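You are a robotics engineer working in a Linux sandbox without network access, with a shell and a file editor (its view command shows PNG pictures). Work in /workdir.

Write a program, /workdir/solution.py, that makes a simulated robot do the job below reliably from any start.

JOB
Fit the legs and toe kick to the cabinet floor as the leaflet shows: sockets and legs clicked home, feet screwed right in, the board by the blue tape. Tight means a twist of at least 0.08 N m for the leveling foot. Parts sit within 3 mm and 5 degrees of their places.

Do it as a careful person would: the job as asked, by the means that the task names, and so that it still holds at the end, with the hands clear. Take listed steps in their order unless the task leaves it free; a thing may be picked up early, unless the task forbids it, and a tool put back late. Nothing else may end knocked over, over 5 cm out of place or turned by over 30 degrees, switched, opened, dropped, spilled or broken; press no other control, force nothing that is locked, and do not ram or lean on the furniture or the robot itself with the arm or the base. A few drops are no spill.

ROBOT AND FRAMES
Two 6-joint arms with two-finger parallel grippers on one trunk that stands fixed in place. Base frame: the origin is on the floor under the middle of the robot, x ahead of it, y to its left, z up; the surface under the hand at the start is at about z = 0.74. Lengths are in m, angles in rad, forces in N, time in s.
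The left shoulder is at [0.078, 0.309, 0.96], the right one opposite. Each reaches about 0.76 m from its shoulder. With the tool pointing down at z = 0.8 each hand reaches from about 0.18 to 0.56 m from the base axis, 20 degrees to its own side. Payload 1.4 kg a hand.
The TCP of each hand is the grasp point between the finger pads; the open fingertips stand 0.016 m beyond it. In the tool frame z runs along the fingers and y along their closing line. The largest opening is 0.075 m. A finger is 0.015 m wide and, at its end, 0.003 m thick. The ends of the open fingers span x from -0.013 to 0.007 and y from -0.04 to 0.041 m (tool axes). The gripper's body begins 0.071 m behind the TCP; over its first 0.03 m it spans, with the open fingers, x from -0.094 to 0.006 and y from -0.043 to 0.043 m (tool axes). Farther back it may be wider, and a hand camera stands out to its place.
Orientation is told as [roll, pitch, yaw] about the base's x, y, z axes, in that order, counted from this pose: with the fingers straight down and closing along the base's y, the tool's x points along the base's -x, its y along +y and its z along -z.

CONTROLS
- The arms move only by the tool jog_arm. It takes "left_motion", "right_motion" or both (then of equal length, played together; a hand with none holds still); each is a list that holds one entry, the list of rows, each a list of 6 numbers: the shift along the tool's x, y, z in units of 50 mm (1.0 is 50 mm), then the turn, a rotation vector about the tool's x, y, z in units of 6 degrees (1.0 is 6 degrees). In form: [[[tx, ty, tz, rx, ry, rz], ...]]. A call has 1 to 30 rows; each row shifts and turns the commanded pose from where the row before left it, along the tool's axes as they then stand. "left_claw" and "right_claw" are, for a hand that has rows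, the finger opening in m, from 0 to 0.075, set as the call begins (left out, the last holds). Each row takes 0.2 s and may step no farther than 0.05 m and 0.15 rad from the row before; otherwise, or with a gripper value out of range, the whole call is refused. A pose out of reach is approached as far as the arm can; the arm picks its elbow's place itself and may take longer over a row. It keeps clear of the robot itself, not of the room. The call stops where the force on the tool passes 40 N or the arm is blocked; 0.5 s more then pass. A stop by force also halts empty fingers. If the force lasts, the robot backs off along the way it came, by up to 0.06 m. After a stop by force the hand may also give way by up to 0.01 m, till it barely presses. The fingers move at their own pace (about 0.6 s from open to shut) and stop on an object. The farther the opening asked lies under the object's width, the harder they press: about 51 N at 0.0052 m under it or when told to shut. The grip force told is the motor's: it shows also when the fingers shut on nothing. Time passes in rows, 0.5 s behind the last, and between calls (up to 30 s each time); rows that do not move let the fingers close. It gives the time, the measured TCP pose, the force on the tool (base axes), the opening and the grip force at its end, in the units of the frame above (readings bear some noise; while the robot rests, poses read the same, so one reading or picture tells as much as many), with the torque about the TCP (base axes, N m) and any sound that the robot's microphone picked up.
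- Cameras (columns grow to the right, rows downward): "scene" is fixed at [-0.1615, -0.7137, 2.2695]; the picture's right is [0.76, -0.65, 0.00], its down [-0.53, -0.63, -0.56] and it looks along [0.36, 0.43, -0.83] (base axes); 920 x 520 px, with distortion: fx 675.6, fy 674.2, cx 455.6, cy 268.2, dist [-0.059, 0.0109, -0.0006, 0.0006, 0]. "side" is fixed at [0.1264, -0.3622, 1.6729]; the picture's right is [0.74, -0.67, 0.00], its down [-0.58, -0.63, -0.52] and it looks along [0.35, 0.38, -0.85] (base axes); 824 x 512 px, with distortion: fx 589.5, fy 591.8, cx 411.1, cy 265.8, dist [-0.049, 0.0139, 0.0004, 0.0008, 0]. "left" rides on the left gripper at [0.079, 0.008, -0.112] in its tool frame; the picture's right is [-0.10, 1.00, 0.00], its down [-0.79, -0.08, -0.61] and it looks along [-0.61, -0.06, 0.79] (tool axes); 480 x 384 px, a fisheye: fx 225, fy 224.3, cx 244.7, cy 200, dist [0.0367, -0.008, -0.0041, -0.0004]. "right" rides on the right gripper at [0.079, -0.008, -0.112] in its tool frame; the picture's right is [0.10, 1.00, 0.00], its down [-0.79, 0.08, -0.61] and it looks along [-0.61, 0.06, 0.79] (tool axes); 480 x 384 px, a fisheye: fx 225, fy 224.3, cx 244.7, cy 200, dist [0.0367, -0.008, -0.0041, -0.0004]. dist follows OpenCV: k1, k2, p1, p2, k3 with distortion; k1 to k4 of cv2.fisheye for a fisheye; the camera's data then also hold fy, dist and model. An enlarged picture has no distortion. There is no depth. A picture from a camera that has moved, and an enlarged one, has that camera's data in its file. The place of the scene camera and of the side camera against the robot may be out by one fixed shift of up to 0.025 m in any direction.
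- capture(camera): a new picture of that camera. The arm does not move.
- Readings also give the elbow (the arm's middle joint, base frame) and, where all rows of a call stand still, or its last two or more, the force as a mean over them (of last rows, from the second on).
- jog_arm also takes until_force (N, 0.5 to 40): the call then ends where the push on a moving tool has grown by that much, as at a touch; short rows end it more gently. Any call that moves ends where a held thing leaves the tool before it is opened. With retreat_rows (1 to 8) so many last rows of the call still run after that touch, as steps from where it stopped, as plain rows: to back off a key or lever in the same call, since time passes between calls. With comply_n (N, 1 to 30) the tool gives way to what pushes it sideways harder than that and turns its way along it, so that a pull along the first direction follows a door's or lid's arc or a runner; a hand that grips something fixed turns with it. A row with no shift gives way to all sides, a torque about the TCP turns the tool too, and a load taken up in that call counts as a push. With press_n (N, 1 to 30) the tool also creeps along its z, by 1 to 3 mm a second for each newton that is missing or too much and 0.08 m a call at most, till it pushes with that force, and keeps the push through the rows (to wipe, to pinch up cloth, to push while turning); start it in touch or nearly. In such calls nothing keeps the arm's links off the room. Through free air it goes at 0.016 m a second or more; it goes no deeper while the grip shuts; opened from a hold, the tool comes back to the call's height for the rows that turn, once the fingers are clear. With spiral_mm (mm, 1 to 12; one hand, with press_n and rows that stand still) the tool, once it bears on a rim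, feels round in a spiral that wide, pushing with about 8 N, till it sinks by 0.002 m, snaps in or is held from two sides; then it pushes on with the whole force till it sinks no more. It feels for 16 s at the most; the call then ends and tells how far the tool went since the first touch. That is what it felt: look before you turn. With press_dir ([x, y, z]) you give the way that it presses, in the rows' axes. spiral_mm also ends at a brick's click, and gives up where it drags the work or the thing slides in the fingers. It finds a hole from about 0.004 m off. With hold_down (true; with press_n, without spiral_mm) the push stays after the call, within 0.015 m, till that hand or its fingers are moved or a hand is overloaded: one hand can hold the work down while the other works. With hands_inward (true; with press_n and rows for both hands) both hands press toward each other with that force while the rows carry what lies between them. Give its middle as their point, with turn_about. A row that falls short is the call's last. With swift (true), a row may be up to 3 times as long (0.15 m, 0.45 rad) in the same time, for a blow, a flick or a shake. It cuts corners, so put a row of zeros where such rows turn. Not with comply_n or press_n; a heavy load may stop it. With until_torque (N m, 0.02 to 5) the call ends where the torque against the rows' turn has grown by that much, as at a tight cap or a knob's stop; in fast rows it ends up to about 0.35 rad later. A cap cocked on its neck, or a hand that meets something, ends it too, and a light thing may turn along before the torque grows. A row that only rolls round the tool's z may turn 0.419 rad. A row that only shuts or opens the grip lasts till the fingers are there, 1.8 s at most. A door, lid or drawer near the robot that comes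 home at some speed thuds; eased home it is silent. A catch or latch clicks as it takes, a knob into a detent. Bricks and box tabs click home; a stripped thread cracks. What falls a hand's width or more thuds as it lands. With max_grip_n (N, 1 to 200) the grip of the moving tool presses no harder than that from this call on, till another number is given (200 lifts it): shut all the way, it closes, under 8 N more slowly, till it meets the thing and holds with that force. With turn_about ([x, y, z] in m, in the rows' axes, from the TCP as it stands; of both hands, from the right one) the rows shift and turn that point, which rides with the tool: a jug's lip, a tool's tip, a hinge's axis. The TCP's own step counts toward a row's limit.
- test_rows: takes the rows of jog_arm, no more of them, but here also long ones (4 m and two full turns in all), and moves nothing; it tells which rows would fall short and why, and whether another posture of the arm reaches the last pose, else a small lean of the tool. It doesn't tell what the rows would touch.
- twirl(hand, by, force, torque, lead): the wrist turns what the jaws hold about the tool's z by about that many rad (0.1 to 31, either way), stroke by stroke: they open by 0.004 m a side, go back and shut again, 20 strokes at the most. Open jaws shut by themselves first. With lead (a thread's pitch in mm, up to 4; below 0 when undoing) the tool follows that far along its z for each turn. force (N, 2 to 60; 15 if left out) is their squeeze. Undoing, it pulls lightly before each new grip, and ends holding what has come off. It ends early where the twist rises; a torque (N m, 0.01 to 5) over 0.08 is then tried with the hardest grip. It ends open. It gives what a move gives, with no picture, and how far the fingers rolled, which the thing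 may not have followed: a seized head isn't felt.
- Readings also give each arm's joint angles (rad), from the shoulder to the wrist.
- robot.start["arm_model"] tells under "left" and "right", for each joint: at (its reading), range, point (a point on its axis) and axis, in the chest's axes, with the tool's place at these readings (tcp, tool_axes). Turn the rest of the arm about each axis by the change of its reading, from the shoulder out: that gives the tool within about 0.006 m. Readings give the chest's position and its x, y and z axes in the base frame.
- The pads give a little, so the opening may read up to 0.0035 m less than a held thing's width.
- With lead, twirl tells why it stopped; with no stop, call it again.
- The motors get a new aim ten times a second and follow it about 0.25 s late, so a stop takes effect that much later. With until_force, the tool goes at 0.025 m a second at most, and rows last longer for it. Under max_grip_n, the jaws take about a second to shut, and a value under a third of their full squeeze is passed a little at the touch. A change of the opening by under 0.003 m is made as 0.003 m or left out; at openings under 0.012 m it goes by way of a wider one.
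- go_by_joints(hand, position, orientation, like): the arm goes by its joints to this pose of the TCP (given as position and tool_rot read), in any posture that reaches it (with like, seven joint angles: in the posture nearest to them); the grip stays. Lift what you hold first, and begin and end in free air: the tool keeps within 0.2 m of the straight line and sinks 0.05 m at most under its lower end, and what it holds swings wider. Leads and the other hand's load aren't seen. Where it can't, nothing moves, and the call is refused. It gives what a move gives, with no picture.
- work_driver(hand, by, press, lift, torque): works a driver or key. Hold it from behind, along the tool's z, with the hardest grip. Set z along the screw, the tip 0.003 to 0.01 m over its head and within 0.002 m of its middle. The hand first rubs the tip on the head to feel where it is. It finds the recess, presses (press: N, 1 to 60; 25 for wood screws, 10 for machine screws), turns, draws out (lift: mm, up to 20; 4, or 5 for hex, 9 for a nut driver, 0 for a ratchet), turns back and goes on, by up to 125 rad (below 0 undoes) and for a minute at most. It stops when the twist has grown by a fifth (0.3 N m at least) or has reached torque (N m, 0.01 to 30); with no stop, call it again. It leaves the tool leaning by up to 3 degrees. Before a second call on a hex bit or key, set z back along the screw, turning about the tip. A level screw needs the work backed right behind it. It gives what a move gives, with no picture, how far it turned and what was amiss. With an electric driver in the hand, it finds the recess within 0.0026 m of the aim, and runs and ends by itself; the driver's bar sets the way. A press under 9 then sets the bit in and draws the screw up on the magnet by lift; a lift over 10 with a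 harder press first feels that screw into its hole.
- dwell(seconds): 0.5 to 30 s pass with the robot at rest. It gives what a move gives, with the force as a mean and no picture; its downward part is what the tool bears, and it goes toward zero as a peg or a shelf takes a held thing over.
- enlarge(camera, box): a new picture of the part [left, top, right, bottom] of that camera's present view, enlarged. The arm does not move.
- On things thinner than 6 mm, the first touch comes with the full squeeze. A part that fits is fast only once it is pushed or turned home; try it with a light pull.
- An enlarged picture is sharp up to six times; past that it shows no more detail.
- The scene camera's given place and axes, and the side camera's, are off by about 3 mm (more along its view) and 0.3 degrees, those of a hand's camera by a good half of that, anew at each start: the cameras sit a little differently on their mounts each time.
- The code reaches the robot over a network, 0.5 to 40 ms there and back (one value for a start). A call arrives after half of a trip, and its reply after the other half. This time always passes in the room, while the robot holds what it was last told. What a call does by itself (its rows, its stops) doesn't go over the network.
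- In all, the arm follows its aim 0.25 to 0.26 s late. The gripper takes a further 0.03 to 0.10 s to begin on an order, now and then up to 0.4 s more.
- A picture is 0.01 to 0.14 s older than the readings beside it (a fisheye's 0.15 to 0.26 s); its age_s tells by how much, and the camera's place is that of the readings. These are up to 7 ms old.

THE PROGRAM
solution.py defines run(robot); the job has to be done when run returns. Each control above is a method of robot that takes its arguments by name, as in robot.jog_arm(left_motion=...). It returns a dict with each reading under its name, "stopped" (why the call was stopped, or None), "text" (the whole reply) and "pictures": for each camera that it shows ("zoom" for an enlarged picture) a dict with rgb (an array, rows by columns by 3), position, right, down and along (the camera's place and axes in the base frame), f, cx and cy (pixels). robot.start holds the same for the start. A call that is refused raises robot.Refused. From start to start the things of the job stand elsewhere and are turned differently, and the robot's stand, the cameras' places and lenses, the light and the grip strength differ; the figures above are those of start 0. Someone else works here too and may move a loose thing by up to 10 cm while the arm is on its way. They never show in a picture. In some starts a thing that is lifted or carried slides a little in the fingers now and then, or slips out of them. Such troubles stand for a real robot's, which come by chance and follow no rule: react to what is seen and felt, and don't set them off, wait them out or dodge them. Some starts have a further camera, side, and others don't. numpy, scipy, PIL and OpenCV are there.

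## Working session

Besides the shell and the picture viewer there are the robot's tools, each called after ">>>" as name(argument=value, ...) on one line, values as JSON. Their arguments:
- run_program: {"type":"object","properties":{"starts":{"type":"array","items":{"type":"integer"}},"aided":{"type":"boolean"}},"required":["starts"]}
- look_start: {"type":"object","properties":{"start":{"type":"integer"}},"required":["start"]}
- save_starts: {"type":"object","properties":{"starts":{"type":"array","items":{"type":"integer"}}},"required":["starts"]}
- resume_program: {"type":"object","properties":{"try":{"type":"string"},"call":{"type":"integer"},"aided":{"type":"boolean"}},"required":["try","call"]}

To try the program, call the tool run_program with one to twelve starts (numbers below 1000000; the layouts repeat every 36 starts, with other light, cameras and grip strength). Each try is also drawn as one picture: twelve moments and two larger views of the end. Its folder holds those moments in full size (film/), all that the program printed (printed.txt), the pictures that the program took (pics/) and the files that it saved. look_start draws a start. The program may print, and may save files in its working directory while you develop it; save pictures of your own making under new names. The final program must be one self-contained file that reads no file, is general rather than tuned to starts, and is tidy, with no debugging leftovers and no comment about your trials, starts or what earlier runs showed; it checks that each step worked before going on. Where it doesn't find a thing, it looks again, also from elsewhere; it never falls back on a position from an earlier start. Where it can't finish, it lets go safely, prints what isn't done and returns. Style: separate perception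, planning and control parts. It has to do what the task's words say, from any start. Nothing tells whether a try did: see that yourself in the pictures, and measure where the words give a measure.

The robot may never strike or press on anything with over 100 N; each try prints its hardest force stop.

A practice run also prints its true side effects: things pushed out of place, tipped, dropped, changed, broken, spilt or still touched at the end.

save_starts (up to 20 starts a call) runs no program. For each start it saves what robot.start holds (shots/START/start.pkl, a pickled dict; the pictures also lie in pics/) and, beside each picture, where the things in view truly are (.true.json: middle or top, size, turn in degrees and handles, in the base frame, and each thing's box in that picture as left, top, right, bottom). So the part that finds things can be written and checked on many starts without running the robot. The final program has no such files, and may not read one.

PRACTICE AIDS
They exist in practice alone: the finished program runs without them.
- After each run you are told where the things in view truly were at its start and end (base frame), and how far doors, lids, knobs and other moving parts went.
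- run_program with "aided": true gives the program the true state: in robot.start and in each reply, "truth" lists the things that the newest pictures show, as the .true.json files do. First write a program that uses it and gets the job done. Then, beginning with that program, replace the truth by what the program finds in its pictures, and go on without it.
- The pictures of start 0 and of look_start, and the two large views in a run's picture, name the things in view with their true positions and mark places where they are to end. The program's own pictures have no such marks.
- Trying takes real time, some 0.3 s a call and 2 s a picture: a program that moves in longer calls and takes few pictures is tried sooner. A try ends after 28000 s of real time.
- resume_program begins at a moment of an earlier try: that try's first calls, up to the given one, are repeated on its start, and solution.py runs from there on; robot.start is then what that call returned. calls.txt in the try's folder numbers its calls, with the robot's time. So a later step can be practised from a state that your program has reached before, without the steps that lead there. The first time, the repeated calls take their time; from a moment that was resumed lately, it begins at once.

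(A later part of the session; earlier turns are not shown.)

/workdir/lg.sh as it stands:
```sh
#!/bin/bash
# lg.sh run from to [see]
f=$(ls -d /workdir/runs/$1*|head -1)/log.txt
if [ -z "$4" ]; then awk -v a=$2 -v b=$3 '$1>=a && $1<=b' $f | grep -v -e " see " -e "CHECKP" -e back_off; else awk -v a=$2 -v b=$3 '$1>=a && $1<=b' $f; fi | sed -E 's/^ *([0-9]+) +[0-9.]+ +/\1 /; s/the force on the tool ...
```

>>> run_program(starts=[115,165,144,95,116,48,55,172,110,125,71,113], aided=true)

```text
start 115: the program ran to its end; ended at 2543 s after 1563 calls; force stops 0; side effects: none; picture: runs/058_start115/film.png
truly, at the start (base frame, m): cabinet floor middle [0.379, 0.379, 0.749], turned -44.0 degrees; toe kick clip middle [0.576, 0.111, 0.755], turned 66.0 degrees; toe kick clip middle [0.765, 0.227, 0.755], turned 27.0 degrees; toe kick board middle [0.506, 0.563, 0.784], turned -39.0 degrees; leg socket middle [0.095, 0.502, 0.763], turned -45.0 degrees; cabinet leg middle [-0.008, 0.547, 0.756], turned 7.0 degrees; leveling foot middle [0.51, 0.047, 0.759], turned -8.0 degrees; leg socket middle [0.155, 0.563, 0.763], turned -45.0 degrees; cabinet leg middle [0.065, 0.614, 0.756], turned -97.0 degrees; leveling foot middle [0.689, 0.084, 0.759], turned -14.0 degrees; leg socket middle [0.215, 0.623, 0.763], turned -45.0 degrees; cabinet leg middle [0.127, 0.66, 0.756], turned 29.0 degrees; leveling foot middle [0.594, 0.244, 0.759], turned -45.0 degrees; leg socket middle [0.275, 0.683, 0.763], turned -45.0 degrees; cabinet leg middle [0.222, 0.736, 0.756], turned 73.0 degrees; leveling foot middle [0.625, 0.01, 0.759], turned 39.0 degrees
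truly, at the end (base frame, m): cabinet floor middle [0.378, 0.379, 0.749], turned -44.0 degrees; toe kick clip middle [0.551, 0.335, 0.778], turned -44.0 degrees; toe kick clip middle [0.328, 0.551, 0.778], turned -43.0 degrees; toe kick board middle [0.506, 0.563, 0.784], turned -39.0 degrees; leg socket middle [0.321, 0.542, 0.767], turned -59.0 degrees; cabinet leg middle [0.435, 0.215, 0.803], turned 66.0 degrees; leveling foot middle [0.544, 0.327, 0.838], turned -2.0 degrees; leg socket middle [0.544, 0.327, 0.767], turned -16.0 degrees; cabinet leg middle [0.321, 0.542, 0.803], turned -59.0 degrees; leveling foot middle [0.689, 0.084, 0.759], turned -14.0 degrees; leg socket middle [0.435, 0.215, 0.767], turned 61.0 degrees; cabinet leg middle [0.544, 0.327, 0.803], turned 139.0 degrees; leveling foot middle [0.435, 0.215, 0.838], turned 93.0 degrees; leg socket middle [0.212, 0.43, 0.767], turned -79.0 degrees; cabinet leg middle [0.212, 0.43, 0.803], turned -74.0 degrees; leveling foot middle [0.321, 0.542, 0.839], turned 159.0 degrees
Setback: something is in the fingers' way to the clip.
Setback: something is in the fingers' way to the clip.
Setback: something is in the fingers' way to the clip.
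Setback: something is in the fingers' way to the clip.
Setback: the left arm fell short of its goal.
Setback: the clip does not come round to its place.
Setback: the clip does not come round to its place.
Setback: the clip does not come round to its place.
Setback: the clip does not come round to its place.
Setback: the clip does not come round to its place.
Setback: the clip does not come round to its place.
Setback: the clip does not come round to its place.
Setback: the clip does not come round to its place.
Not done: the foot at the left tape-side hole.
Not done: the foot at the left plain hole.
Not done: the board.
t 2543 n 1563 fitted 13

start 165: the program ran to its end; ended at 2540 s after 1624 calls; force stops 3, the hardest at 45 N; side effects: none; picture: runs/058_start165/film.png
truly, at the start (base frame, m): cabinet floor middle [0.474, 0.074, 0.749], turned -94.0 degrees; toe kick clip middle [0.539, -0.381, 0.755], turned 81.0 degrees; toe kick clip middle [0.761, -0.188, 0.755], turned 15.0 degrees; toe kick board middle [0.668, 0.07, 0.784], turned -90.0 degrees; leg socket middle [0.372, 0.391, 0.762], turned 47.0 degrees; cabinet leg middle [0.391, 0.466, 0.756], turned -110.0 degrees; leveling foot middle [0.372, -0.198, 0.759], turned -90.0 degrees; leg socket middle [0.458, 0.338, 0.763], turned -90.0 degrees; cabinet leg middle [0.453, 0.401, 0.78], turned -93.0 degrees; leveling foot middle [0.457, -0.198, 0.759], turned -90.0 degrees; leg socket middle [0.538, 0.379, 0.761], turned 66.0 degrees; cabinet leg middle [0.486, 0.468, 0.756], turned 16.0 degrees; leveling foot middle [0.385, -0.279, 0.759], turned -120.0 degrees; leg socket middle [0.628, 0.338, 0.763], turned -90.0 degrees; cabinet leg middle [0.625, 0.441, 0.756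], turned -10.0 degrees; leveling foot middle [0.574, -0.233, 0.759], turned -171.0 degrees
truly, at the end (base frame, m): cabinet floor middle [0.444, 0.068, 0.749], turned -98.0 degrees; toe kick clip middle [0.511, -0.096, 0.778], turned -93.0 degrees; toe kick clip middle [0.549, 0.088, 0.786], turned -145.0 degrees; toe kick board middle [0.668, 0.07, 0.784], turned -90.0 degrees; leg socket middle [0.536, 0.098, 0.779], turned 5.0 degrees; cabinet leg middle [0.556, 0.096, 0.81], turned 157.0 degrees; leveling foot middle [0.372, -0.198, 0.759], turned -90.0 degrees; leg socket middle [0.345, -0.074, 0.767], turned -98.0 degrees; cabinet leg middle [0.499, -0.096, 0.803], turned -147.0 degrees; leveling foot middle [0.457, -0.198, 0.759], turned -90.0 degrees; leg socket middle [0.499, -0.096, 0.767], turned -27.0 degrees; cabinet leg middle [0.345, -0.074, 0.803], turned 123.0 degrees; leveling foot middle [0.385, -0.279, 0.759], turned -120.0 degrees; leg socket middle [0.543, 0.21, 0.766], turned 164.0 degrees; cabinet leg middle [0.543, 0.211, 0.803], turned 175.0 degrees; leveling foot middle [0.574, -0.233, 0.759], turned -171.0 degrees
Setback: the leg did not go right home.
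Setback: something is in the fingers' way to the leg.
Setback: something is in the fingers' way to the leg.
Setback: a leg is not where it was.
Setback: the leg did not go right home.
Setback: a socket is not where it was.
Setback: no socket is at hand.
Setback: no socket is at hand.
Setback: no socket is at hand.
Setback: no socket is at hand.
Setback: no socket is at hand.
Setback: no socket is at hand.
Setback: no socket is at hand.
Not done: the socket at the left plain hole.
Not done: the leg at the left plain hole.
Not done: the foot at the left tape-side hole.
Not done: the foot at the right tape-side hole.
Not done: the foot at the right plain hole.
Not done: the foot at the left plain hole.
Not done: the board.
t 2540 n 1624 fitted 8

start 144: the program ran to its end; ended at 4201 s after 2458 calls; force stops 1, the hardest at 49 N; side effects: none; picture: runs/058_start144/film.png
truly, at the start (base frame, m): cabinet floor middle [0.462, 0.115, 0.749], turned -92.0 degrees; toe kick clip middle [0.339, -0.234, 0.755], turned -5.0 degrees; toe kick clip middle [0.486, -0.354, 0.755], turned -69.0 degrees; toe kick board middle [0.667, 0.138, 0.784], turned -90.0 degrees; leg socket middle [0.335, 0.395, 0.762], turned -5.0 degrees; cabinet leg middle [0.333, 0.48, 0.756], turned -140.0 degrees; leveling foot middle [0.372, -0.148, 0.759], turned -90.0 degrees; leg socket middle [0.423, 0.428, 0.762], turned -38.0 degrees; cabinet leg middle [0.468, 0.498, 0.756], turned -87.0 degrees; leveling foot middle [0.449, -0.243, 0.759], turned -54.0 degrees; leg socket middle [0.543, 0.388, 0.763], turned -90.0 degrees; cabinet leg middle [0.533, 0.456, 0.78], turned -89.0 degrees; leveling foot middle [0.754, -0.201, 0.759], turned 2.0 degrees; leg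 socket middle [0.628, 0.388, 0.763], turned -90.0 degrees; cabinet leg middle [0.673, 0.517, 0.756], turned 126.0 degrees; leveling foot middle [0.597, -0.247, 0.759], turned -173.0 degrees
truly, at the end (base frame, m): cabinet floor middle [0.455, 0.112, 0.749], turned -89.0 degrees; toe kick clip middle [0.545, 0.268, 0.78], turned -91.0 degrees; toe kick clip middle [0.547, -0.041, 0.78], turned -88.0 degrees; toe kick board middle [0.578, 0.113, 0.809], turned -90.0 degrees; leg socket middle [0.532, 0.268, 0.769], turned -98.0 degrees; cabinet leg middle [0.379, -0.044, 0.803], turned -46.0 degrees; leveling foot middle [0.538, 0.269, 0.84], turned -79.0 degrees; leg socket middle [0.535, -0.042, 0.767], turned -115.0 degrees; cabinet leg middle [0.535, 0.269, 0.805], turned -149.0 degrees; leveling foot middle [0.535, -0.042, 0.838], turned -41.0 degrees; leg socket middle [0.379, -0.044, 0.767], turned 59.0 degrees; cabinet leg middle [0.535, -0.042, 0.803], turned -148.0 degrees; leveling foot middle [0.375, 0.266, 0.838], turned -137.0 degrees; leg socket middle [0.375, 0.266, 0.767], turned 72.0 degrees; cabinet leg middle [0.375, 0.266, 0.803], turned 36.0 degrees; leveling foot middle [0.379, -0.044, 0.838], turned 30.0 degrees
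Setback: a leg lies otherwise than it seemed.
Setback: the board does not stand straight in its clips.
Setback: the board does not stand straight in its clips.
Setback: the board does not stand straight in its clips.
Setback: the board does not stand straight in its clips.
Setback: the board does not stand straight in its clips.
Setback: the board does not stand straight in its clips.
Setback: the right arm did not get through (stopped in row 22 (right hand): the force on the tool passed its limit at 49 N (the readings are from after the stop); the commanded pose is now the measured one).
Setback: the board does not stand straight in its clips.
Not done: the board.
t 4201 n 2458 fitted 14

start 95: the program ran to its end; ended at 2040 s after 1352 calls; force stops 0; side effects: none; picture: runs/058_start95/film.png
truly, at the start (base frame, m): cabinet floor middle [0.471, 0.154, 0.749], turned -94.0 degrees; toe kick clip middle [0.437, -0.21, 0.755], turned -74.0 degrees; toe kick clip middle [0.681, -0.178, 0.755], turned 115.0 degrees; toe kick board middle [0.693, 0.147, 0.784], turned -90.0 degrees; leg socket middle [0.323, 0.435, 0.761], turned -56.0 degrees; cabinet leg middle [0.333, 0.523, 0.756], turned -25.0 degrees; leveling foot middle [0.341, -0.184, 0.759], turned -39.0 degrees; leg socket middle [0.458, 0.438, 0.763], turned -90.0 degrees; cabinet leg middle [0.46, 0.527, 0.756], turned -167.0 degrees; leveling foot middle [0.532, -0.172, 0.759], turned -103.0 degrees; leg socket middle [0.543, 0.438, 0.763], turned -90.0 degrees; cabinet leg middle [0.57, 0.505, 0.756], turned 130.0 degrees; leveling foot middle [0.502, -0.288, 0.759], turned 97.0 degrees; leg socket middle [0.628, 0.438, 0.763], turned -90.0 degrees; cabinet leg middle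 [0.758, 0.496, 0.756], turned 148.0 degrees; leveling foot middle [0.657, -0.267, 0.759], turned -19.0 degrees
truly, at the end (base frame, m): cabinet floor middle [0.44, 0.157, 0.749], turned -95.0 degrees; toe kick clip middle [0.516, -0.005, 0.778], turned -95.0 degrees; toe kick clip middle [0.543, 0.304, 0.778], turned -95.0 degrees; toe kick board middle [0.557, 0.148, 0.81], turned -95.0 degrees; leg socket middle [0.349, 0.009, 0.767], turned 15.0 degrees; cabinet leg middle [0.504, -0.004, 0.803], turned 102.0 degrees; leveling foot middle [0.504, -0.004, 0.838], turned -50.0 degrees; leg socket middle [0.504, -0.004, 0.767], turned -140.0 degrees; cabinet leg middle [0.531, 0.305, 0.803], turned -100.0 degrees; leveling foot middle [0.531, 0.305, 0.838], turned -45.0 degrees; leg socket middle [0.531, 0.305, 0.767], turned -108.0 degrees; cabinet leg middle [0.349, 0.009, 0.803], turned -38.0 degrees; leveling foot middle [0.349, 0.009, 0.838], turned -47.0 degrees; leg socket middle [0.375, 0.318, 0.767], turned 60.0 degrees; cabinet leg middle [0.375, 0.318, 0.803], turned 99.0 degrees; leveling foot middle [0.375, 0.318, 0.838], turned -137.0 degrees
Setback: a clip lies otherwise than it seemed.
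Setback: the left arm did not get through (stopped in row 7 (left hand): the held thing left the tool; the commanded pose is now the measured one).
Done: the sockets, clips, legs, feet and the board are fitted.
t 2040 n 1352 fitted 15

start 116: the program ran to its end; ended at 4527 s after 2696 calls; force stops 0; side effects: none; picture: runs/058_start116/film.png
truly, at the start (base frame, m): cabinet floor middle [0.425, 0.168, 0.749], turned -97.0 degrees; toe kick clip middle [0.392, -0.262, 0.755], turned -126.0 degrees; toe kick clip middle [0.559, -0.307, 0.755], turned 81.0 degrees; toe kick board middle [0.618, 0.17, 0.784], turned -90.0 degrees; leg socket middle [0.323, 0.438, 0.763], turned -90.0 degrees; cabinet leg middle [0.305, 0.574, 0.756], turned 128.0 degrees; leveling foot middle [0.293, -0.222, 0.759], turned -36.0 degrees; leg socket middle [0.408, 0.438, 0.763], turned -90.0 degrees; cabinet leg middle [0.426, 0.518, 0.756], turned -166.0 degrees; leveling foot middle [0.407, -0.098, 0.759], turned -90.0 degrees; leg socket middle [0.493, 0.438, 0.763], turned -90.0 degrees; cabinet leg middle [0.558, 0.57, 0.756], turned -161.0 degrees; leveling foot middle [0.322, -0.099, 0.759], turned 82.0 degrees; leg socket middle [0.578, 0.438, 0.763], turned -90.0 degrees; cabinet leg middle [0.625, 0.5, 0.78], turned -103.0 degrees; leveling foot middle [0.614, -0.119, 0.759], turned 150.0 degrees
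truly, at the end (base frame, m): cabinet floor middle [0.41, 0.17, 0.749], turned -97.0 degrees; toe kick clip middle [0.481, 0.004, 0.779], turned -98.0 degrees; toe kick clip middle [0.522, 0.311, 0.78], turned -98.0 degrees; toe kick board middle [0.534, 0.153, 0.809], turned -98.0 degrees; leg socket middle [0.468, 0.006, 0.767], turned -158.0 degrees; cabinet leg middle [0.512, 0.313, 0.805], turned 154.0 degrees; leveling foot middle [0.313, 0.026, 0.838], turned 151.0 degrees; leg socket middle [0.509, 0.313, 0.769], turned -38.0 degrees; cabinet leg middle [0.313, 0.026, 0.803], turned -62.0 degrees; leveling foot middle [0.516, 0.313, 0.84], turned -81.0 degrees; leg socket middle [0.313, 0.026, 0.767], turned -50.0 degrees; cabinet leg middle [0.35, 0.332, 0.805], turned -96.0 degrees; leveling foot middle [0.469, 0.006, 0.838], turned 72.0 degrees; leg socket middle [0.352, 0.333, 0.768], turned 62.0 degrees; cabinet leg middle [0.468, 0.006, 0.803], turned -159.0 degrees; leveling foot middle [0.349, 0.332, 0.84], turned -98.0 degrees
Setback: a leg lies otherwise than it seemed.
Setback: the cabinet floor is not where it was.
Setback: the foot did not go right home.
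Setback: a foot is not where it was.
Setback: the board does not stand straight in its clips.
Setback: the board does not stand straight in its clips.
Setback: the board does not stand straight in its clips.
Setback: the board does not stand straight in its clips.
Setback: the board does not stand straight in its clips.
Setback: the board does not stand straight in its clips.
Setback: the board does not stand straight in its clips.
Setback: the board does not stand straight in its clips.
Not done: the board.
t 4527 n 2696 fitted 14

start 48: the program ran to its end; ended at 1676 s after 1155 calls; force stops 0; side effects: none; picture: runs/058_start48/film.png
truly, at the start (base frame, m): cabinet floor middle [0.435, 0.168, 0.749], turned -90.0 degrees; toe kick clip middle [0.355, -0.206, 0.755], turned 59.0 degrees; toe kick clip middle [0.53, -0.302, 0.755], turned 66.0 degrees; toe kick board middle [0.618, 0.17, 0.784], turned -90.0 degrees; leg socket middle [0.323, 0.438, 0.763], turned -90.0 degrees; cabinet leg middle [0.33, 0.524, 0.756], turned -71.0 degrees; leveling foot middle [0.322, -0.098, 0.759], turned -90.0 degrees; leg socket middle [0.408, 0.438, 0.763], turned -90.0 degrees; cabinet leg middle [0.414, 0.522, 0.756], turned 101.0 degrees; leveling foot middle [0.615, -0.089, 0.759], turned -168.0 degrees; leg socket middle [0.493, 0.438, 0.763], turned -90.0 degrees; cabinet leg middle [0.586, 0.533, 0.756], turned -100.0 degrees; leveling foot middle [0.485, -0.144, 0.759], turned 99.0 degrees; leg socket middle [0.578, 0.438, 0.763], turned -90.0 degrees; cabinet leg middle [0.498, 0.529, 0.756], turned 28.0 degrees; leveling foot middle [0.589, -0.199, 0.759], turned 125.0 degrees
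truly, at the end (base frame, m): cabinet floor middle [0.433, 0.17, 0.749], turned -90.0 degrees; toe kick clip middle [0.51, 0.025, 0.778], turned 3.0 degrees; toe kick clip middle [0.524, 0.324, 0.778], turned -87.0 degrees; toe kick board middle [0.618, 0.17, 0.784], turned -90.0 degrees; leg socket middle [0.512, 0.324, 0.767], turned -101.0 degrees; cabinet leg middle [0.512, 0.324, 0.803], turned -146.0 degrees; leveling foot middle [0.322, -0.098, 0.759], turned -90.0 degrees; leg socket middle [0.355, 0.015, 0.767], turned -134.0 degrees; cabinet leg middle [0.511, 0.014, 0.803], turned -157.0 degrees; leveling foot middle [0.615, -0.089, 0.759], turned -168.0 degrees; leg socket middle [0.511, 0.014, 0.766], turned -48.0 degrees; cabinet leg middle [0.355, 0.015, 0.803], turned -140.0 degrees; leveling foot middle [0.485, -0.144, 0.759], turned 99.0 degrees; leg socket middle [0.356, 0.325, 0.767], turned -104.0 degrees; cabinet leg middle [0.356, 0.325, 0.803], turned -35.0 degrees; leveling foot middle [0.511, 0.014, 0.838], turned -129.0 degrees
Setback: a leg is not where it was.
Setback: the foot does not follow its thread.
Setback: the clip does not come round to its place.
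Setback: the clip does not come round to its place.
Setback: the clip does not come round to its place.
Setback: the clip does not come round to its place.
Setback: the clip does not come round to its place.
Setback: the clip does not come round to its place.
Setback: the clip does not come round to its place.
Not done: the foot at the right tape-side hole.
Not done: the foot at the left tape-side hole.
Not done: the foot at the right plain hole.
Not done: the foot at the left plain hole.
Not done: the board.
t 1676 n 1155 fitted 11

start 55: the program ran to its end; ended at 4062 s after 2489 calls; force stops 0; side effects: none; picture: runs/058_start55/film.png
truly, at the start (base frame, m): cabinet floor middle [0.431, 0.075, 0.749], turned -89.0 degrees; toe kick clip middle [0.348, -0.351, 0.755], turned -26.0 degrees; toe kick clip middle [0.591, -0.338, 0.755], turned -88.0 degrees; toe kick board middle [0.646, 0.095, 0.784], turned -90.0 degrees; leg socket middle [0.323, 0.338, 0.763], turned -90.0 degrees; cabinet leg middle [0.328, 0.425, 0.756], turned 115.0 degrees; leveling foot middle [0.322, -0.198, 0.759], turned -90.0 degrees; leg socket middle [0.408, 0.338, 0.763], turned -90.0 degrees; cabinet leg middle [0.413, 0.43, 0.756], turned -121.0 degrees; leveling foot middle [0.614, -0.217, 0.759], turned 128.0 degrees; leg socket middle [0.493, 0.338, 0.763], turned -90.0 degrees; cabinet leg middle [0.513, 0.477, 0.756], turned -105.0 degrees; leveling foot middle [0.492, -0.198, 0.759], turned -90.0 degrees; leg socket middle [0.578, 0.338, 0.763], turned -90.0 degrees; cabinet leg middle [0.622, 0.409, 0.756], turned 136.0 degrees; leveling foot middle [0.44, -0.286, 0.759], turned 23.0 degrees
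truly, at the end (base frame, m): cabinet floor middle [0.442, 0.076, 0.749], turned -93.0 degrees; toe kick clip middle [0.525, -0.084, 0.779], turned -93.0 degrees; toe kick clip middle [0.543, 0.226, 0.779], turned -94.0 degrees; toe kick board middle [0.563, 0.068, 0.81], turned -93.0 degrees; leg socket middle [0.53, 0.227, 0.769], turned -101.0 degrees; cabinet leg middle [0.512, -0.083, 0.803], turned 156.0 degrees; leveling foot middle [0.536, 0.226, 0.84], turned -81.0 degrees; leg socket middle [0.512, -0.083, 0.767], turned -153.0 degrees; cabinet leg middle [0.533, 0.227, 0.805], turned -112.0 degrees; leveling foot middle [0.371, 0.236, 0.839], turned -26.0 degrees; leg socket middle [0.356, -0.075, 0.767], turned 73.0 degrees; cabinet leg middle [0.356, -0.075, 0.803], turned 17.0 degrees; leveling foot middle [0.356, -0.075, 0.838], turned 112.0 degrees; leg socket middle [0.372, 0.235, 0.767], turned -58.0 degrees; cabinet leg middle [0.372, 0.235, 0.804], turned 8.0 degrees; leveling foot middle [0.513, -0.083, 0.838], turned 30.0 degrees
Setback: the cabinet floor is not where it was.
Setback: a leg is not where it was.
Setback: the board does not stand straight in its clips.
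Setback: the board does not stand straight in its clips.
Setback: the board is not in its channels.
Setback: the board does not stand straight in its clips.
Setback: the board is not in its channels.
Setback: the board does not stand straight in its clips.
Setback: the board does not stand straight in its clips.
Setback: the board does not stand straight in its clips.
Not done: the board.
t 4062 n 2489 fitted 14

start 172: the program ran to its end; ended at 4287 s after 2440 calls; force stops 0; side effects: none; picture: runs/058_start172/film.png
truly, at the start (base frame, m): cabinet floor middle [0.483, 0.116, 0.749], turned -89.0 degrees; toe kick clip middle [0.775, -0.149, 0.755], turned -93.0 degrees; toe kick clip middle [0.739, -0.233, 0.755], turned -72.0 degrees; toe kick board middle [0.668, 0.12, 0.784], turned -90.0 degrees; leg socket middle [0.366, 0.426, 0.762], turned 25.0 degrees; cabinet leg middle [0.435, 0.524, 0.756], turned -6.0 degrees; leveling foot middle [0.363, -0.341, 0.759], turned 161.0 degrees; leg socket middle [0.458, 0.388, 0.763], turned -90.0 degrees; cabinet leg middle [0.521, 0.493, 0.78], turned -105.0 degrees; leveling foot middle [0.372, -0.147, 0.759], turned -26.0 degrees; leg socket middle [0.543, 0.388, 0.763], turned -90.0 degrees; cabinet leg middle [0.654, 0.468, 0.756], turned -106.0 degrees; leveling foot middle [0.522, -0.196, 0.759], turned 57.0 degrees; leg socket middle [0.628, 0.388, 0.763], turned -90.0 degrees; cabinet leg middle [0.726, 0.464, 0.756], turned -34.0 degrees; leveling foot middle [0.479, -0.282, 0.759], turned 62.0 degrees
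truly, at the end (base frame, m): cabinet floor middle [0.449, 0.114, 0.749], turned -90.0 degrees; toe kick clip middle [0.541, 0.27, 0.781], turned -90.0 degrees; toe kick clip middle [0.542, -0.04, 0.783], turned -88.0 degrees; toe kick board middle [0.575, 0.115, 0.809], turned -90.0 degrees; leg socket middle [0.372, -0.041, 0.767], turned 48.0 degrees; cabinet leg middle [0.372, -0.041, 0.803], turned -33.0 degrees; leveling foot middle [0.535, -0.04, 0.842], turned -167.0 degrees; leg socket middle [0.528, 0.27, 0.768], turned 180.0 degrees; cabinet leg middle [0.532, -0.04, 0.807], turned -163.0 degrees; leveling foot middle [0.533, 0.272, 0.84], turned 54.0 degrees; leg socket middle [0.529, -0.04, 0.771], turned -148.0 degrees; cabinet leg middle [0.53, 0.271, 0.805], turned 13.0 degrees; leveling foot middle [0.371, 0.269, 0.838], turned -134.0 degrees; leg socket middle [0.371, 0.269, 0.767], turned 58.0 degrees; cabinet leg middle [0.371, 0.269, 0.803], turned -2.0 degrees; leveling foot middle [0.372, -0.041, 0.838], turned -93.0 degrees
Setback: the left arm did not get through (stopped in row 5 (left hand): the held thing left the tool; the commanded pose is now the measured one).
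Setback: the left arm did not get through (stopped in row 6 (left hand): the held thing left the tool; the commanded pose is now the measured one).
Setback: the foot did not go right home.
Setback: the hand has strayed from the foot.
Setback: the right arm fell short of its goal.
Setback: the board could not be taken.
Setback: the fingers slid off the board's ends.
Setback: the board does not stand straight in its clips.
Setback: the board is not in its channels.
Setback: the board does not stand straight in its clips.
Setback: the board does not stand straight in its clips.
Setback: the board does not stand straight in its clips.
Not done: the board.
t 4287 n 2440 fitted 14

start 110: the program ran to its end; ended at 1874 s after 1192 calls; force stops 0; side effects: lg socket0 on the floor; picture: runs/058_start110/film.png
truly, at the start (base frame, m): cabinet floor middle [0.366, 0.084, 0.749], turned -88.0 degrees; toe kick clip middle [0.372, -0.318, 0.755], turned 117.0 degrees; toe kick clip middle [0.483, -0.379, 0.755], turned 157.0 degrees; toe kick board middle [0.568, 0.07, 0.784], turned -90.0 degrees; leg socket middle [0.273, 0.338, 0.763], turned -90.0 degrees; cabinet leg middle [0.214, 0.429, 0.756], turned 1.0 degrees; leveling foot middle [0.272, -0.198, 0.759], turned -90.0 degrees; leg socket middle [0.358, 0.338, 0.763], turned -90.0 degrees; cabinet leg middle [0.312, 0.421, 0.756], turned 147.0 degrees; leveling foot middle [0.259, -0.276, 0.759], turned -47.0 degrees; leg socket middle [0.443, 0.338, 0.763], turned -90.0 degrees; cabinet leg middle [0.403, 0.443, 0.756], turned 104.0 degrees; leveling foot middle [0.45, -0.234, 0.759], turned -4.0 degrees; leg socket middle [0.525, 0.383, 0.761], turned 20.0 degrees; cabinet leg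 middle [0.601, 0.454, 0.756], turned -143.0 degrees; leveling foot middle [0.556, -0.236, 0.759], turned -127.0 degrees
truly, at the end (base frame, m): cabinet floor middle [0.366, 0.084, 0.749], turned -88.0 degrees; toe kick clip middle [0.372, -0.318, 0.755], turned 117.0 degrees; toe kick clip middle [0.483, -0.379, 0.755], turned 157.0 degrees; toe kick board middle [0.568, 0.07, 0.784], turned -90.0 degrees; leg socket middle [0.007, 1.012, 0.025], turned -34.0 degrees; cabinet leg middle [0.214, 0.429, 0.756], turned 1.0 degrees; leveling foot middle [0.272, -0.198, 0.759], turned -90.0 degrees; leg socket middle [0.438, 0.242, 0.767], turned -57.0 degrees; cabinet leg middle [0.336, 0.439, 0.756], turned -119.0 degrees; leveling foot middle [0.259, -0.276, 0.759], turned -47.0 degrees; leg socket middle [0.45, -0.068, 0.767], turned -136.0 degrees; cabinet leg middle [0.403, 0.443, 0.756], turned 104.0 degrees; leveling foot middle [0.45, -0.234, 0.759], turned -4.0 degrees; leg socket middle [0.294, -0.074, 0.767], turned -123.0 degrees; cabinet leg middle [0.601, 0.454, 0.756], turned -143.0 degrees; leveling foot middle [0.556, -0.236, 0.759], turned -127.0 degrees
Setback: the left arm did not get through (stopped in row 4 (left hand): the held thing left the tool; the commanded pose is now the measured one).
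Setback: no socket is at hand.
Setback: no socket is at hand.
Setback: no socket is at hand.
Setback: no socket is at hand.
Setback: no socket is at hand.
Setback: no socket is at hand.
Setback: no socket is at hand.
Setback: no socket is at hand.
Not done: the socket at the left plain hole.
Not done: the clip at the right tape-side hole.
Not done: the clip at the left tape-side hole.
Not done: the leg at the right tape-side hole.
Not done: the leg at the left tape-side hole.
Not done: the leg at the right plain hole.
Not done: the leg at the left plain hole.
Not done: the foot at the right tape-side hole.
Not done: the foot at the left tape-side hole.
Not done: the foot at the right plain hole.
Not done: the foot at the left plain hole.
Not done: the board.
t 1874 n 1192 fitted 3

start 125: the program ran to its end; ended at 1611 s after 1102 calls; force stops 0; side effects: none; picture: runs/058_start125/film.png
truly, at the start (base frame, m): cabinet floor middle [0.223, 0.473, 0.749], turned -43.0 degrees; toe kick clip middle [0.444, 0.18, 0.755], turned 179.0 degrees; toe kick clip middle [0.526, 0.253, 0.755], turned 176.0 degrees; toe kick board middle [0.352, 0.593, 0.784], turned -45.0 degrees; leg socket middle [-0.09, 0.557, 0.762], turned 44.0 degrees; cabinet leg middle [-0.107, 0.65, 0.756], turned -121.0 degrees; leveling foot middle [0.333, 0.194, 0.759], turned -45.0 degrees; leg socket middle [0.014, 0.633, 0.763], turned -45.0 degrees; cabinet leg middle [-0.023, 0.707, 0.756], turned -23.0 degrees; leveling foot middle [0.64, 0.212, 0.759], turned -119.0 degrees; leg socket middle [0.074, 0.693, 0.763], turned -45.0 degrees; cabinet leg middle [0.011, 0.772, 0.756], turned -94.0 degrees; leveling foot middle [0.415, 0.084, 0.759], turned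 -137.0 degrees; leg socket middle [0.134, 0.753, 0.763], turned -45.0 degrees; cabinet leg middle [0.101, 0.845, 0.756], turned -79.0 degrees; leveling foot middle [0.647, 0.456, 0.759], turned -67.0 degrees
truly, at the end (base frame, m): cabinet floor middle [0.23, 0.476, 0.749], turned -40.0 degrees; toe kick clip middle [0.405, 0.445, 0.778], turned -37.0 degrees; toe kick clip middle [0.168, 0.644, 0.778], turned -37.0 degrees; toe kick board middle [0.352, 0.593, 0.784], turned -45.0 degrees; leg socket middle [0.399, 0.437, 0.766], turned -93.0 degrees; cabinet leg middle [0.161, 0.635, 0.803], turned -138.0 degrees; leveling foot middle [0.333, 0.194, 0.759], turned -45.0 degrees; leg socket middle [0.061, 0.515, 0.768], turned -39.0 degrees; cabinet leg middle [0.3, 0.316, 0.804], turned -24.0 degrees; leveling foot middle [0.64, 0.212, 0.759], turned -119.0 degrees; leg socket middle [0.161, 0.635, 0.767], turned -59.0 degrees; cabinet leg middle [0.399, 0.437, 0.803], turned -72.0 degrees; leveling foot middle [0.399, 0.437, 0.839], turned -42.0 degrees; leg socket middle [0.3, 0.317, 0.767], turned -171.0 degrees; cabinet leg middle [0.062, 0.515, 0.804], turned -11.0 degrees; leveling foot middle [0.647, 0.456, 0.759], turned -67.0 degrees
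Setback: the leg did not come up with the hand.
Setback: the left arm did not get through (stopped in row 16 (left hand): the held thing left the tool; the commanded pose is now the measured one).
Setback: the clip does not come round to its place.
Setback: the clip does not come round to its place.
Setback: the clip does not come round to its place.
Setback: the clip does not come round to its place.
Setback: the clip does not come round to its place.
Setback: the clip does not come round to its place.
Setback: the clip does not come round to its place.
Setback: the clip does not come round to its place.
Not done: the foot at the right tape-side hole.
Not done: the foot at the left tape-side hole.
Not done: the foot at the right plain hole.
Not done: the foot at the left plain hole.
Not done: the board.
t 1611 n 1102 fitted 11

start 71: the program ran to its end; ended at 2557 s after 1692 calls; force stops 0; side effects: none; picture: runs/058_start71/film.png
truly, at the start (base frame, m): cabinet floor middle [0.431, 0.076, 0.749], turned -84.0 degrees; toe kick clip middle [0.361, -0.418, 0.755], turned -107.0 degrees; toe kick clip middle [0.622, -0.317, 0.755], turned -129.0 degrees; toe kick board middle [0.618, 0.07, 0.784], turned -90.0 degrees; leg socket middle [0.323, 0.338, 0.763], turned -90.0 degrees; cabinet leg middle [0.295, 0.42, 0.756], turned -73.0 degrees; leveling foot middle [0.427, -0.282, 0.759], turned 173.0 degrees; leg socket middle [0.408, 0.338, 0.763], turned -90.0 degrees; cabinet leg middle [0.394, 0.425, 0.756], turned -90.0 degrees; leveling foot middle [0.501, -0.28, 0.759], turned -84.0 degrees; leg socket middle [0.483, 0.373, 0.762], turned -166.0 degrees; cabinet leg middle [0.518, 0.474, 0.756], turned -78.0 degrees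; leveling foot middle [0.492, -0.198, 0.759], turned -90.0 degrees; leg socket middle [0.578, 0.338, 0.763], turned -90.0 degrees; cabinet leg middle [0.671, 0.408, 0.756], turned -113.0 degrees; leveling foot middle [0.687, -0.214, 0.759], turned -177.0 degrees
truly, at the end (base frame, m): cabinet floor middle [0.421, 0.079, 0.749], turned -84.0 degrees; toe kick clip middle [0.528, -0.065, 0.778], turned -84.0 degrees; toe kick clip middle [0.493, 0.243, 0.778], turned -84.0 degrees; toe kick board middle [0.538, 0.092, 0.811], turned -84.0 degrees; leg socket middle [0.36, -0.084, 0.767], turned 5.0 degrees; cabinet leg middle [0.481, 0.241, 0.803], turned 131.0 degrees; leveling foot middle [0.516, -0.067, 0.838], turned -165.0 degrees; leg socket middle [0.481, 0.241, 0.767], turned -103.0 degrees; cabinet leg middle [0.516, -0.067, 0.803], turned 101.0 degrees; leveling foot middle [0.36, -0.084, 0.838], turned 6.0 degrees; leg socket middle [0.516, -0.067, 0.767], turned 138.0 degrees; cabinet leg middle [0.36, -0.084, 0.803], turned -29.0 degrees; leveling foot middle [0.481, 0.241, 0.838], turned -44.0 degrees; leg socket middle [0.326, 0.224, 0.767], turned 56.0 degrees; cabinet leg middle [0.326, 0.224, 0.803], turned -100.0 degrees; leveling foot middle [0.326, 0.224, 0.838], turned 48.0 degrees
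Setback: the clip does not come round to its place.
Setback: the clip does not come round to its place.
Setback: the foot is not where the hand can take it.
Setback: a foot is not where it was.
Setback: a foot is not where it was.
Done: the sockets, clips, legs, feet and the board are fitted.
t 2557 n 1692 fitted 15

start 113: the program ran to its end; ended at 2044 s after 1339 calls; force stops 0; side effects: none; picture: runs/058_start113/film.png
truly, at the start (base frame, m): cabinet floor middle [0.465, 0.119, 0.749], turned -90.0 degrees; toe kick clip middle [0.606, -0.342, 0.755], turned -116.0 degrees; toe kick clip middle [0.698, -0.238, 0.755], turned 0.0 degrees; toe kick board middle [0.668, 0.12, 0.784], turned -90.0 degrees; leg socket middle [0.373, 0.388, 0.763], turned -90.0 degrees; cabinet leg middle [0.344, 0.498, 0.756], turned -155.0 degrees; leveling foot middle [0.368, -0.237, 0.759], turned -132.0 degrees; leg socket middle [0.458, 0.388, 0.763], turned -90.0 degrees; cabinet leg middle [0.426, 0.469, 0.756], turned 37.0 degrees; leveling foot middle [0.457, -0.148, 0.759], turned -90.0 degrees; leg socket middle [0.543, 0.388, 0.763], turned -90.0 degrees; cabinet leg middle [0.514, 0.489, 0.756], turned 7.0 degrees; leveling foot middle [0.495, -0.22, 0.759], turned -11.0 degrees; leg socket middle [0.628, 0.388, 0.763], turned -90.0 degrees; cabinet leg middle [0.617, 0.482, 0.756], turned 159.0 degrees; leveling foot middle [0.746, -0.122, 0.759], turned -82.0 degrees
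truly, at the end (base frame, m): cabinet floor middle [0.444, 0.119, 0.749], turned -89.0 degrees; toe kick clip middle [0.538, -0.034, 0.778], turned -89.0 degrees; toe kick clip middle [0.531, 0.276, 0.778], turned -89.0 degrees; toe kick board middle [0.563, 0.121, 0.81], turned -89.0 degrees; leg socket middle [0.37, -0.037, 0.767], turned -8.0 degrees; cabinet leg middle [0.519, 0.276, 0.803], turned -104.0 degrees; leveling foot middle [0.526, -0.034, 0.838], turned -120.0 degrees; leg socket middle [0.519, 0.276, 0.767], turned -168.0 degrees; cabinet leg middle [0.37, -0.037, 0.803], turned -42.0 degrees; leveling foot middle [0.519, 0.276, 0.838], turned -91.0 degrees; leg socket middle [0.526, -0.034, 0.767], turned -143.0 degrees; cabinet leg middle [0.363, 0.272, 0.803], turned 41.0 degrees; leveling foot middle [0.37, -0.037, 0.838], turned -147.0 degrees; leg socket middle [0.363, 0.272, 0.767], turned 69.0 degrees; cabinet leg middle [0.526, -0.034, 0.803], turned -112.0 degrees; leveling foot middle [0.363, 0.272, 0.838], turned -124.0 degrees
Done: the sockets, clips, legs, feet and the board are fitted.
t 2044 n 1339 fitted 15
```

```bash
cd /workdir; for s in 48 125 115 71; do echo "== $s"; n=$(grep -m1 "does not come round" runs/058_start$s/log.txt | awk '{print $1}'); m=$(awk -v n=$n '$1<=n' runs/058_start$s/log.txt | grep tighten_with_clip | tail -1 | awk '{print $1}'); ./lg.sh 058_start$s $m $n | grep -v "swing" | head -32; done
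```

```text
== 48
705 foot_height > h 0.8 off[-1.0 -1.2] T:c(-10 -2 20 t1 y100) l(0 0 45 t1 y-61) s(1 0 9 t1 y49) f(0 0 80 t1 y-32)
705 miss > @0 [-0.8 -0.5 0.5][-0.1 0.1 -0.1]
705 tighten_with_clip right tape-side
709 post_watcher > [435.6 38.6 270.2]
711 clip_turn > 100.1 @1035 T:c(-10 -2 20 t1 y100) f(0 0 80 t1 y-32)
712 grip > w 50.0
714 clip_turn > 100.1 @1035 T:c(-10 -2 20 t1 y100) f(1 1 80 t1 y-32)
717 clip_turn > 98.2 @1038 T:c(-10 -2 20 t0 y98) f(1 0 80 t0 y-34)
720 clip_turn > 97.3 @1040 T:c(-10 -1 20 t0 y97) f(1 0 80 t0 y-35)
723 clip_turn > 95.9 @1041 T:c(-10 -1 20 t0 y95) f(1 0 80 t0 y-37)
726 clip_turn > None @1043 T:c(-10 -1 20 t0 y94) f(1 0 80 t0 y-38)
729 stroke > 1043 tw 0.29 add 0.08
731 clip_turn > None @1043 T:c(-10 -1 20 t0 y93) f(1 0 80 t0 y-39)
735 post_watcher > [440.8 37.9 269.9]
737 clip_turn > None @1043 T:c(-10 -1 20 t0 y93) f(1 0 80 t0 y-39)
741 post_watcher > [438.9 38.2 269.8]
743 clip_turn > None @1043 T:c(-10 -1 20 t0 y93) f(1 0 80 t0 y-39)
747 post_watcher > [439.0 38.3 269.8]
749 clip_turn > None @1043 T:c(-10 -1 20 t0 y93) f(1 0 80 t0 y-39)
753 post_watcher > [439.2 38.9 269.7]
755 clip_turn > None @1043 T:c(-10 -1 20 t0 y93) f(1 0 80 t0 y-39)
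755 PRINT Setback: the clip does not come round to its place.
== 125
620 foot_height > h 1.1 off[-0.1 -0.6] T:c(-1 11 20 t0 y3) s(-0 1 8 t0 y-53) l(-0 1 45 t0 y-32) f(-0 1 81 t0 y-2)
620 miss > @0 [0.8 -0.3 3.2][-0.2 -0.4 -0.4]
620 tighten_with_clip right tape-side
625 post_watcher > [442.2 -172.0 201.3]
627 clip_turn > None @1035 T:c(-1 11 20 t0 y3) f(-0 1 81 t0 y-2)
631 post_watcher > [439.8 -169.0 201.2]
633 clip_turn > None @1035 T:c(-1 11 20 t0 y3) f(-0 1 81 t0 y-2)
637 post_watcher > [439.9 -167.8 201.6]
639 clip_turn > None @1035 T:c(-1 11 20 t0 y3) f(-0 1 81 t0 y-2)
643 post_watcher > [430.4 -166.9 198.8]
645 clip_turn > None @1035 T:c(-1 11 20 t0 y3) f(-0 1 81 t0 y-2)
649 post_watcher > [432.1 -167.5 198.6]
651 clip_turn > None @1035 T:c(-1 11 20 t0 y3) f(-0 1 81 t0 y-2)
651 PRINT Setback: the clip does not come round to its place.
== 115
1087 foot_height > h 2.2 off[0.8 -0.8] T:c(-0 11 20 t1 y1) s(1 -0 9 t1 y-15) l(1 -0 45 t1 y-15) f(1 -0 81 t1 y-157)
1087 miss > @0 [-0.0 0.1 -1.3][-0.0 0.2 -0.1]
1087 tighten_with_clip left tape-side
1092 post_watcher > [116.7 -210.4 139.4]
1094 clip_turn > None @1035 T:c(-0 11 20 t1 y1) f(1 -0 81 t1 y-157)
1098 post_watcher > [119.1 -210.7 138.8]
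1100 clip_turn > None @1035 T:c(-0 11 20 t1 y1) f(1 -0 81 t1 y-157)
1104 post_watcher > [120.0 -210.4 138.7]
1106 clip_turn > None @1035 T:c(-0 11 20 t1 y1) f(1 -0 81 t1 y-157)
1110 post_watcher > [120.2 -210.2 138.5]
1112 clip_turn > None @1035 T:c(-0 11 20 t1 y1) f(1 -0 81 t1 y-157)
1116 post_watcher > [120.5 -210.2 138.4]
1118 clip_turn > None @1035 T:c(-0 11 20 t1 y1) f(1 -0 81 t1 y-157)
1118 PRINT Setback: the clip does not come round to its place.
== 71
554 foot_height > h 1.7 off[1.2 -0.6] T:c(-1 12 20 t0 y0) f(-1 1 81 t0 y-39) l(-1 1 45 t0 y-179) s(-1 1 9 t0 y-142)
554 miss > @0 [2.6 -0.4 -0.2][0.2 0.3 -0.3]
554 tighten_with_clip right tape-side
558 post_watcher > [-128.6 37.7 264.1]
560 clip_turn > -0.8 @1035 T:c(-1 12 20 t0 y0) f(-1 1 81 t0 y-39)
561 grip > w 50.0
563 clip_turn > -1.0 @1035 T:c(-1 12 20 t0 y0) f(-1 1 81 t0 y-39)
566 clip_turn > None @1038 T:c(-1 12 20 t0 y0) f(-1 0 81 t0 y-41)
569 stroke > 1038 tw 0.05 add 0.01
571 clip_turn > -1.4 @1038 T:c(-1 12 20 t0 y0) f(-1 1 81 t0 y-42)
572 grip > w 50.0
574 clip_turn > -0.8 @1038 T:c(-1 12 20 t0 y0) f(-1 1 81 t0 y-41)
577 clip_turn > -0.8 @1041 T:c(-1 12 20 t0 y0) f(-1 1 80 t0 y-44)
580 clip_turn > -0.8 @1045 T:c(-1 12 20 t0 y0) f(-1 1 80 t0 y-47)
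583 clip_turn > -0.8 @1048 T:c(-1 12 20 t0 y0) f(-1 1 80 t0 y-51)
586 clip_turn > -0.7 @1051 T:c(-1 12 20 t0 y0) f(-1 1 80 t0 y-54)
589 clip_turn > -0.9 @1054 T:c(-1 12 20 t0 y0) f(-1 1 80 t0 y-57)
592 clip_turn > -0.9 @1057 T:c(-1 12 20 t0 y0) f(-1 1 80 t0 y-60)
595 clip_turn > -1.0 @1061 T:c(-1 12 20 t0 y0) f(-1 1 80 t0 y-64)
599 stroke > 1062 tw 0.07 add 0.06
601 clip_turn > -1.8 @1062 T:c(-1 12 20 t0 y-1) f(-1 1 80 t0 y-65)
602 grip > w 50.0
604 clip_turn > -2.1 @1062 T:c(-1 12 20 t0 y-1) f(-1 1 80 t0 y-65)
607 clip_turn > None @1064 T:c(-1 12 20 t0 y-1) f(-1 0 80 t0 y-66)
610 stroke > 1064 tw 0.09 add 0.03
612 clip_turn > None @1064 T:c(-1 12 20 t0 y-1) f(-1 1 80 t0 y-66)
616 post_watcher > [-129.4 38.8 263.2]
618 clip_turn > -1.3 @1064 T:c(-1 12 20 t0 y-1) f(-1 1 80 t0 y-66)
619 grip > w 49.7
621 clip_turn > -1.4 @1064 T:c(-1 12 20 t0 y-1) f(-1 0 80 t0 y-66)
624 clip_turn > None @1067 T:c(-1 12 20 t0 y-1) f(-1 1 80 t0 y-68)
627 stroke > 1067 tw 0.08 add 0.03
```

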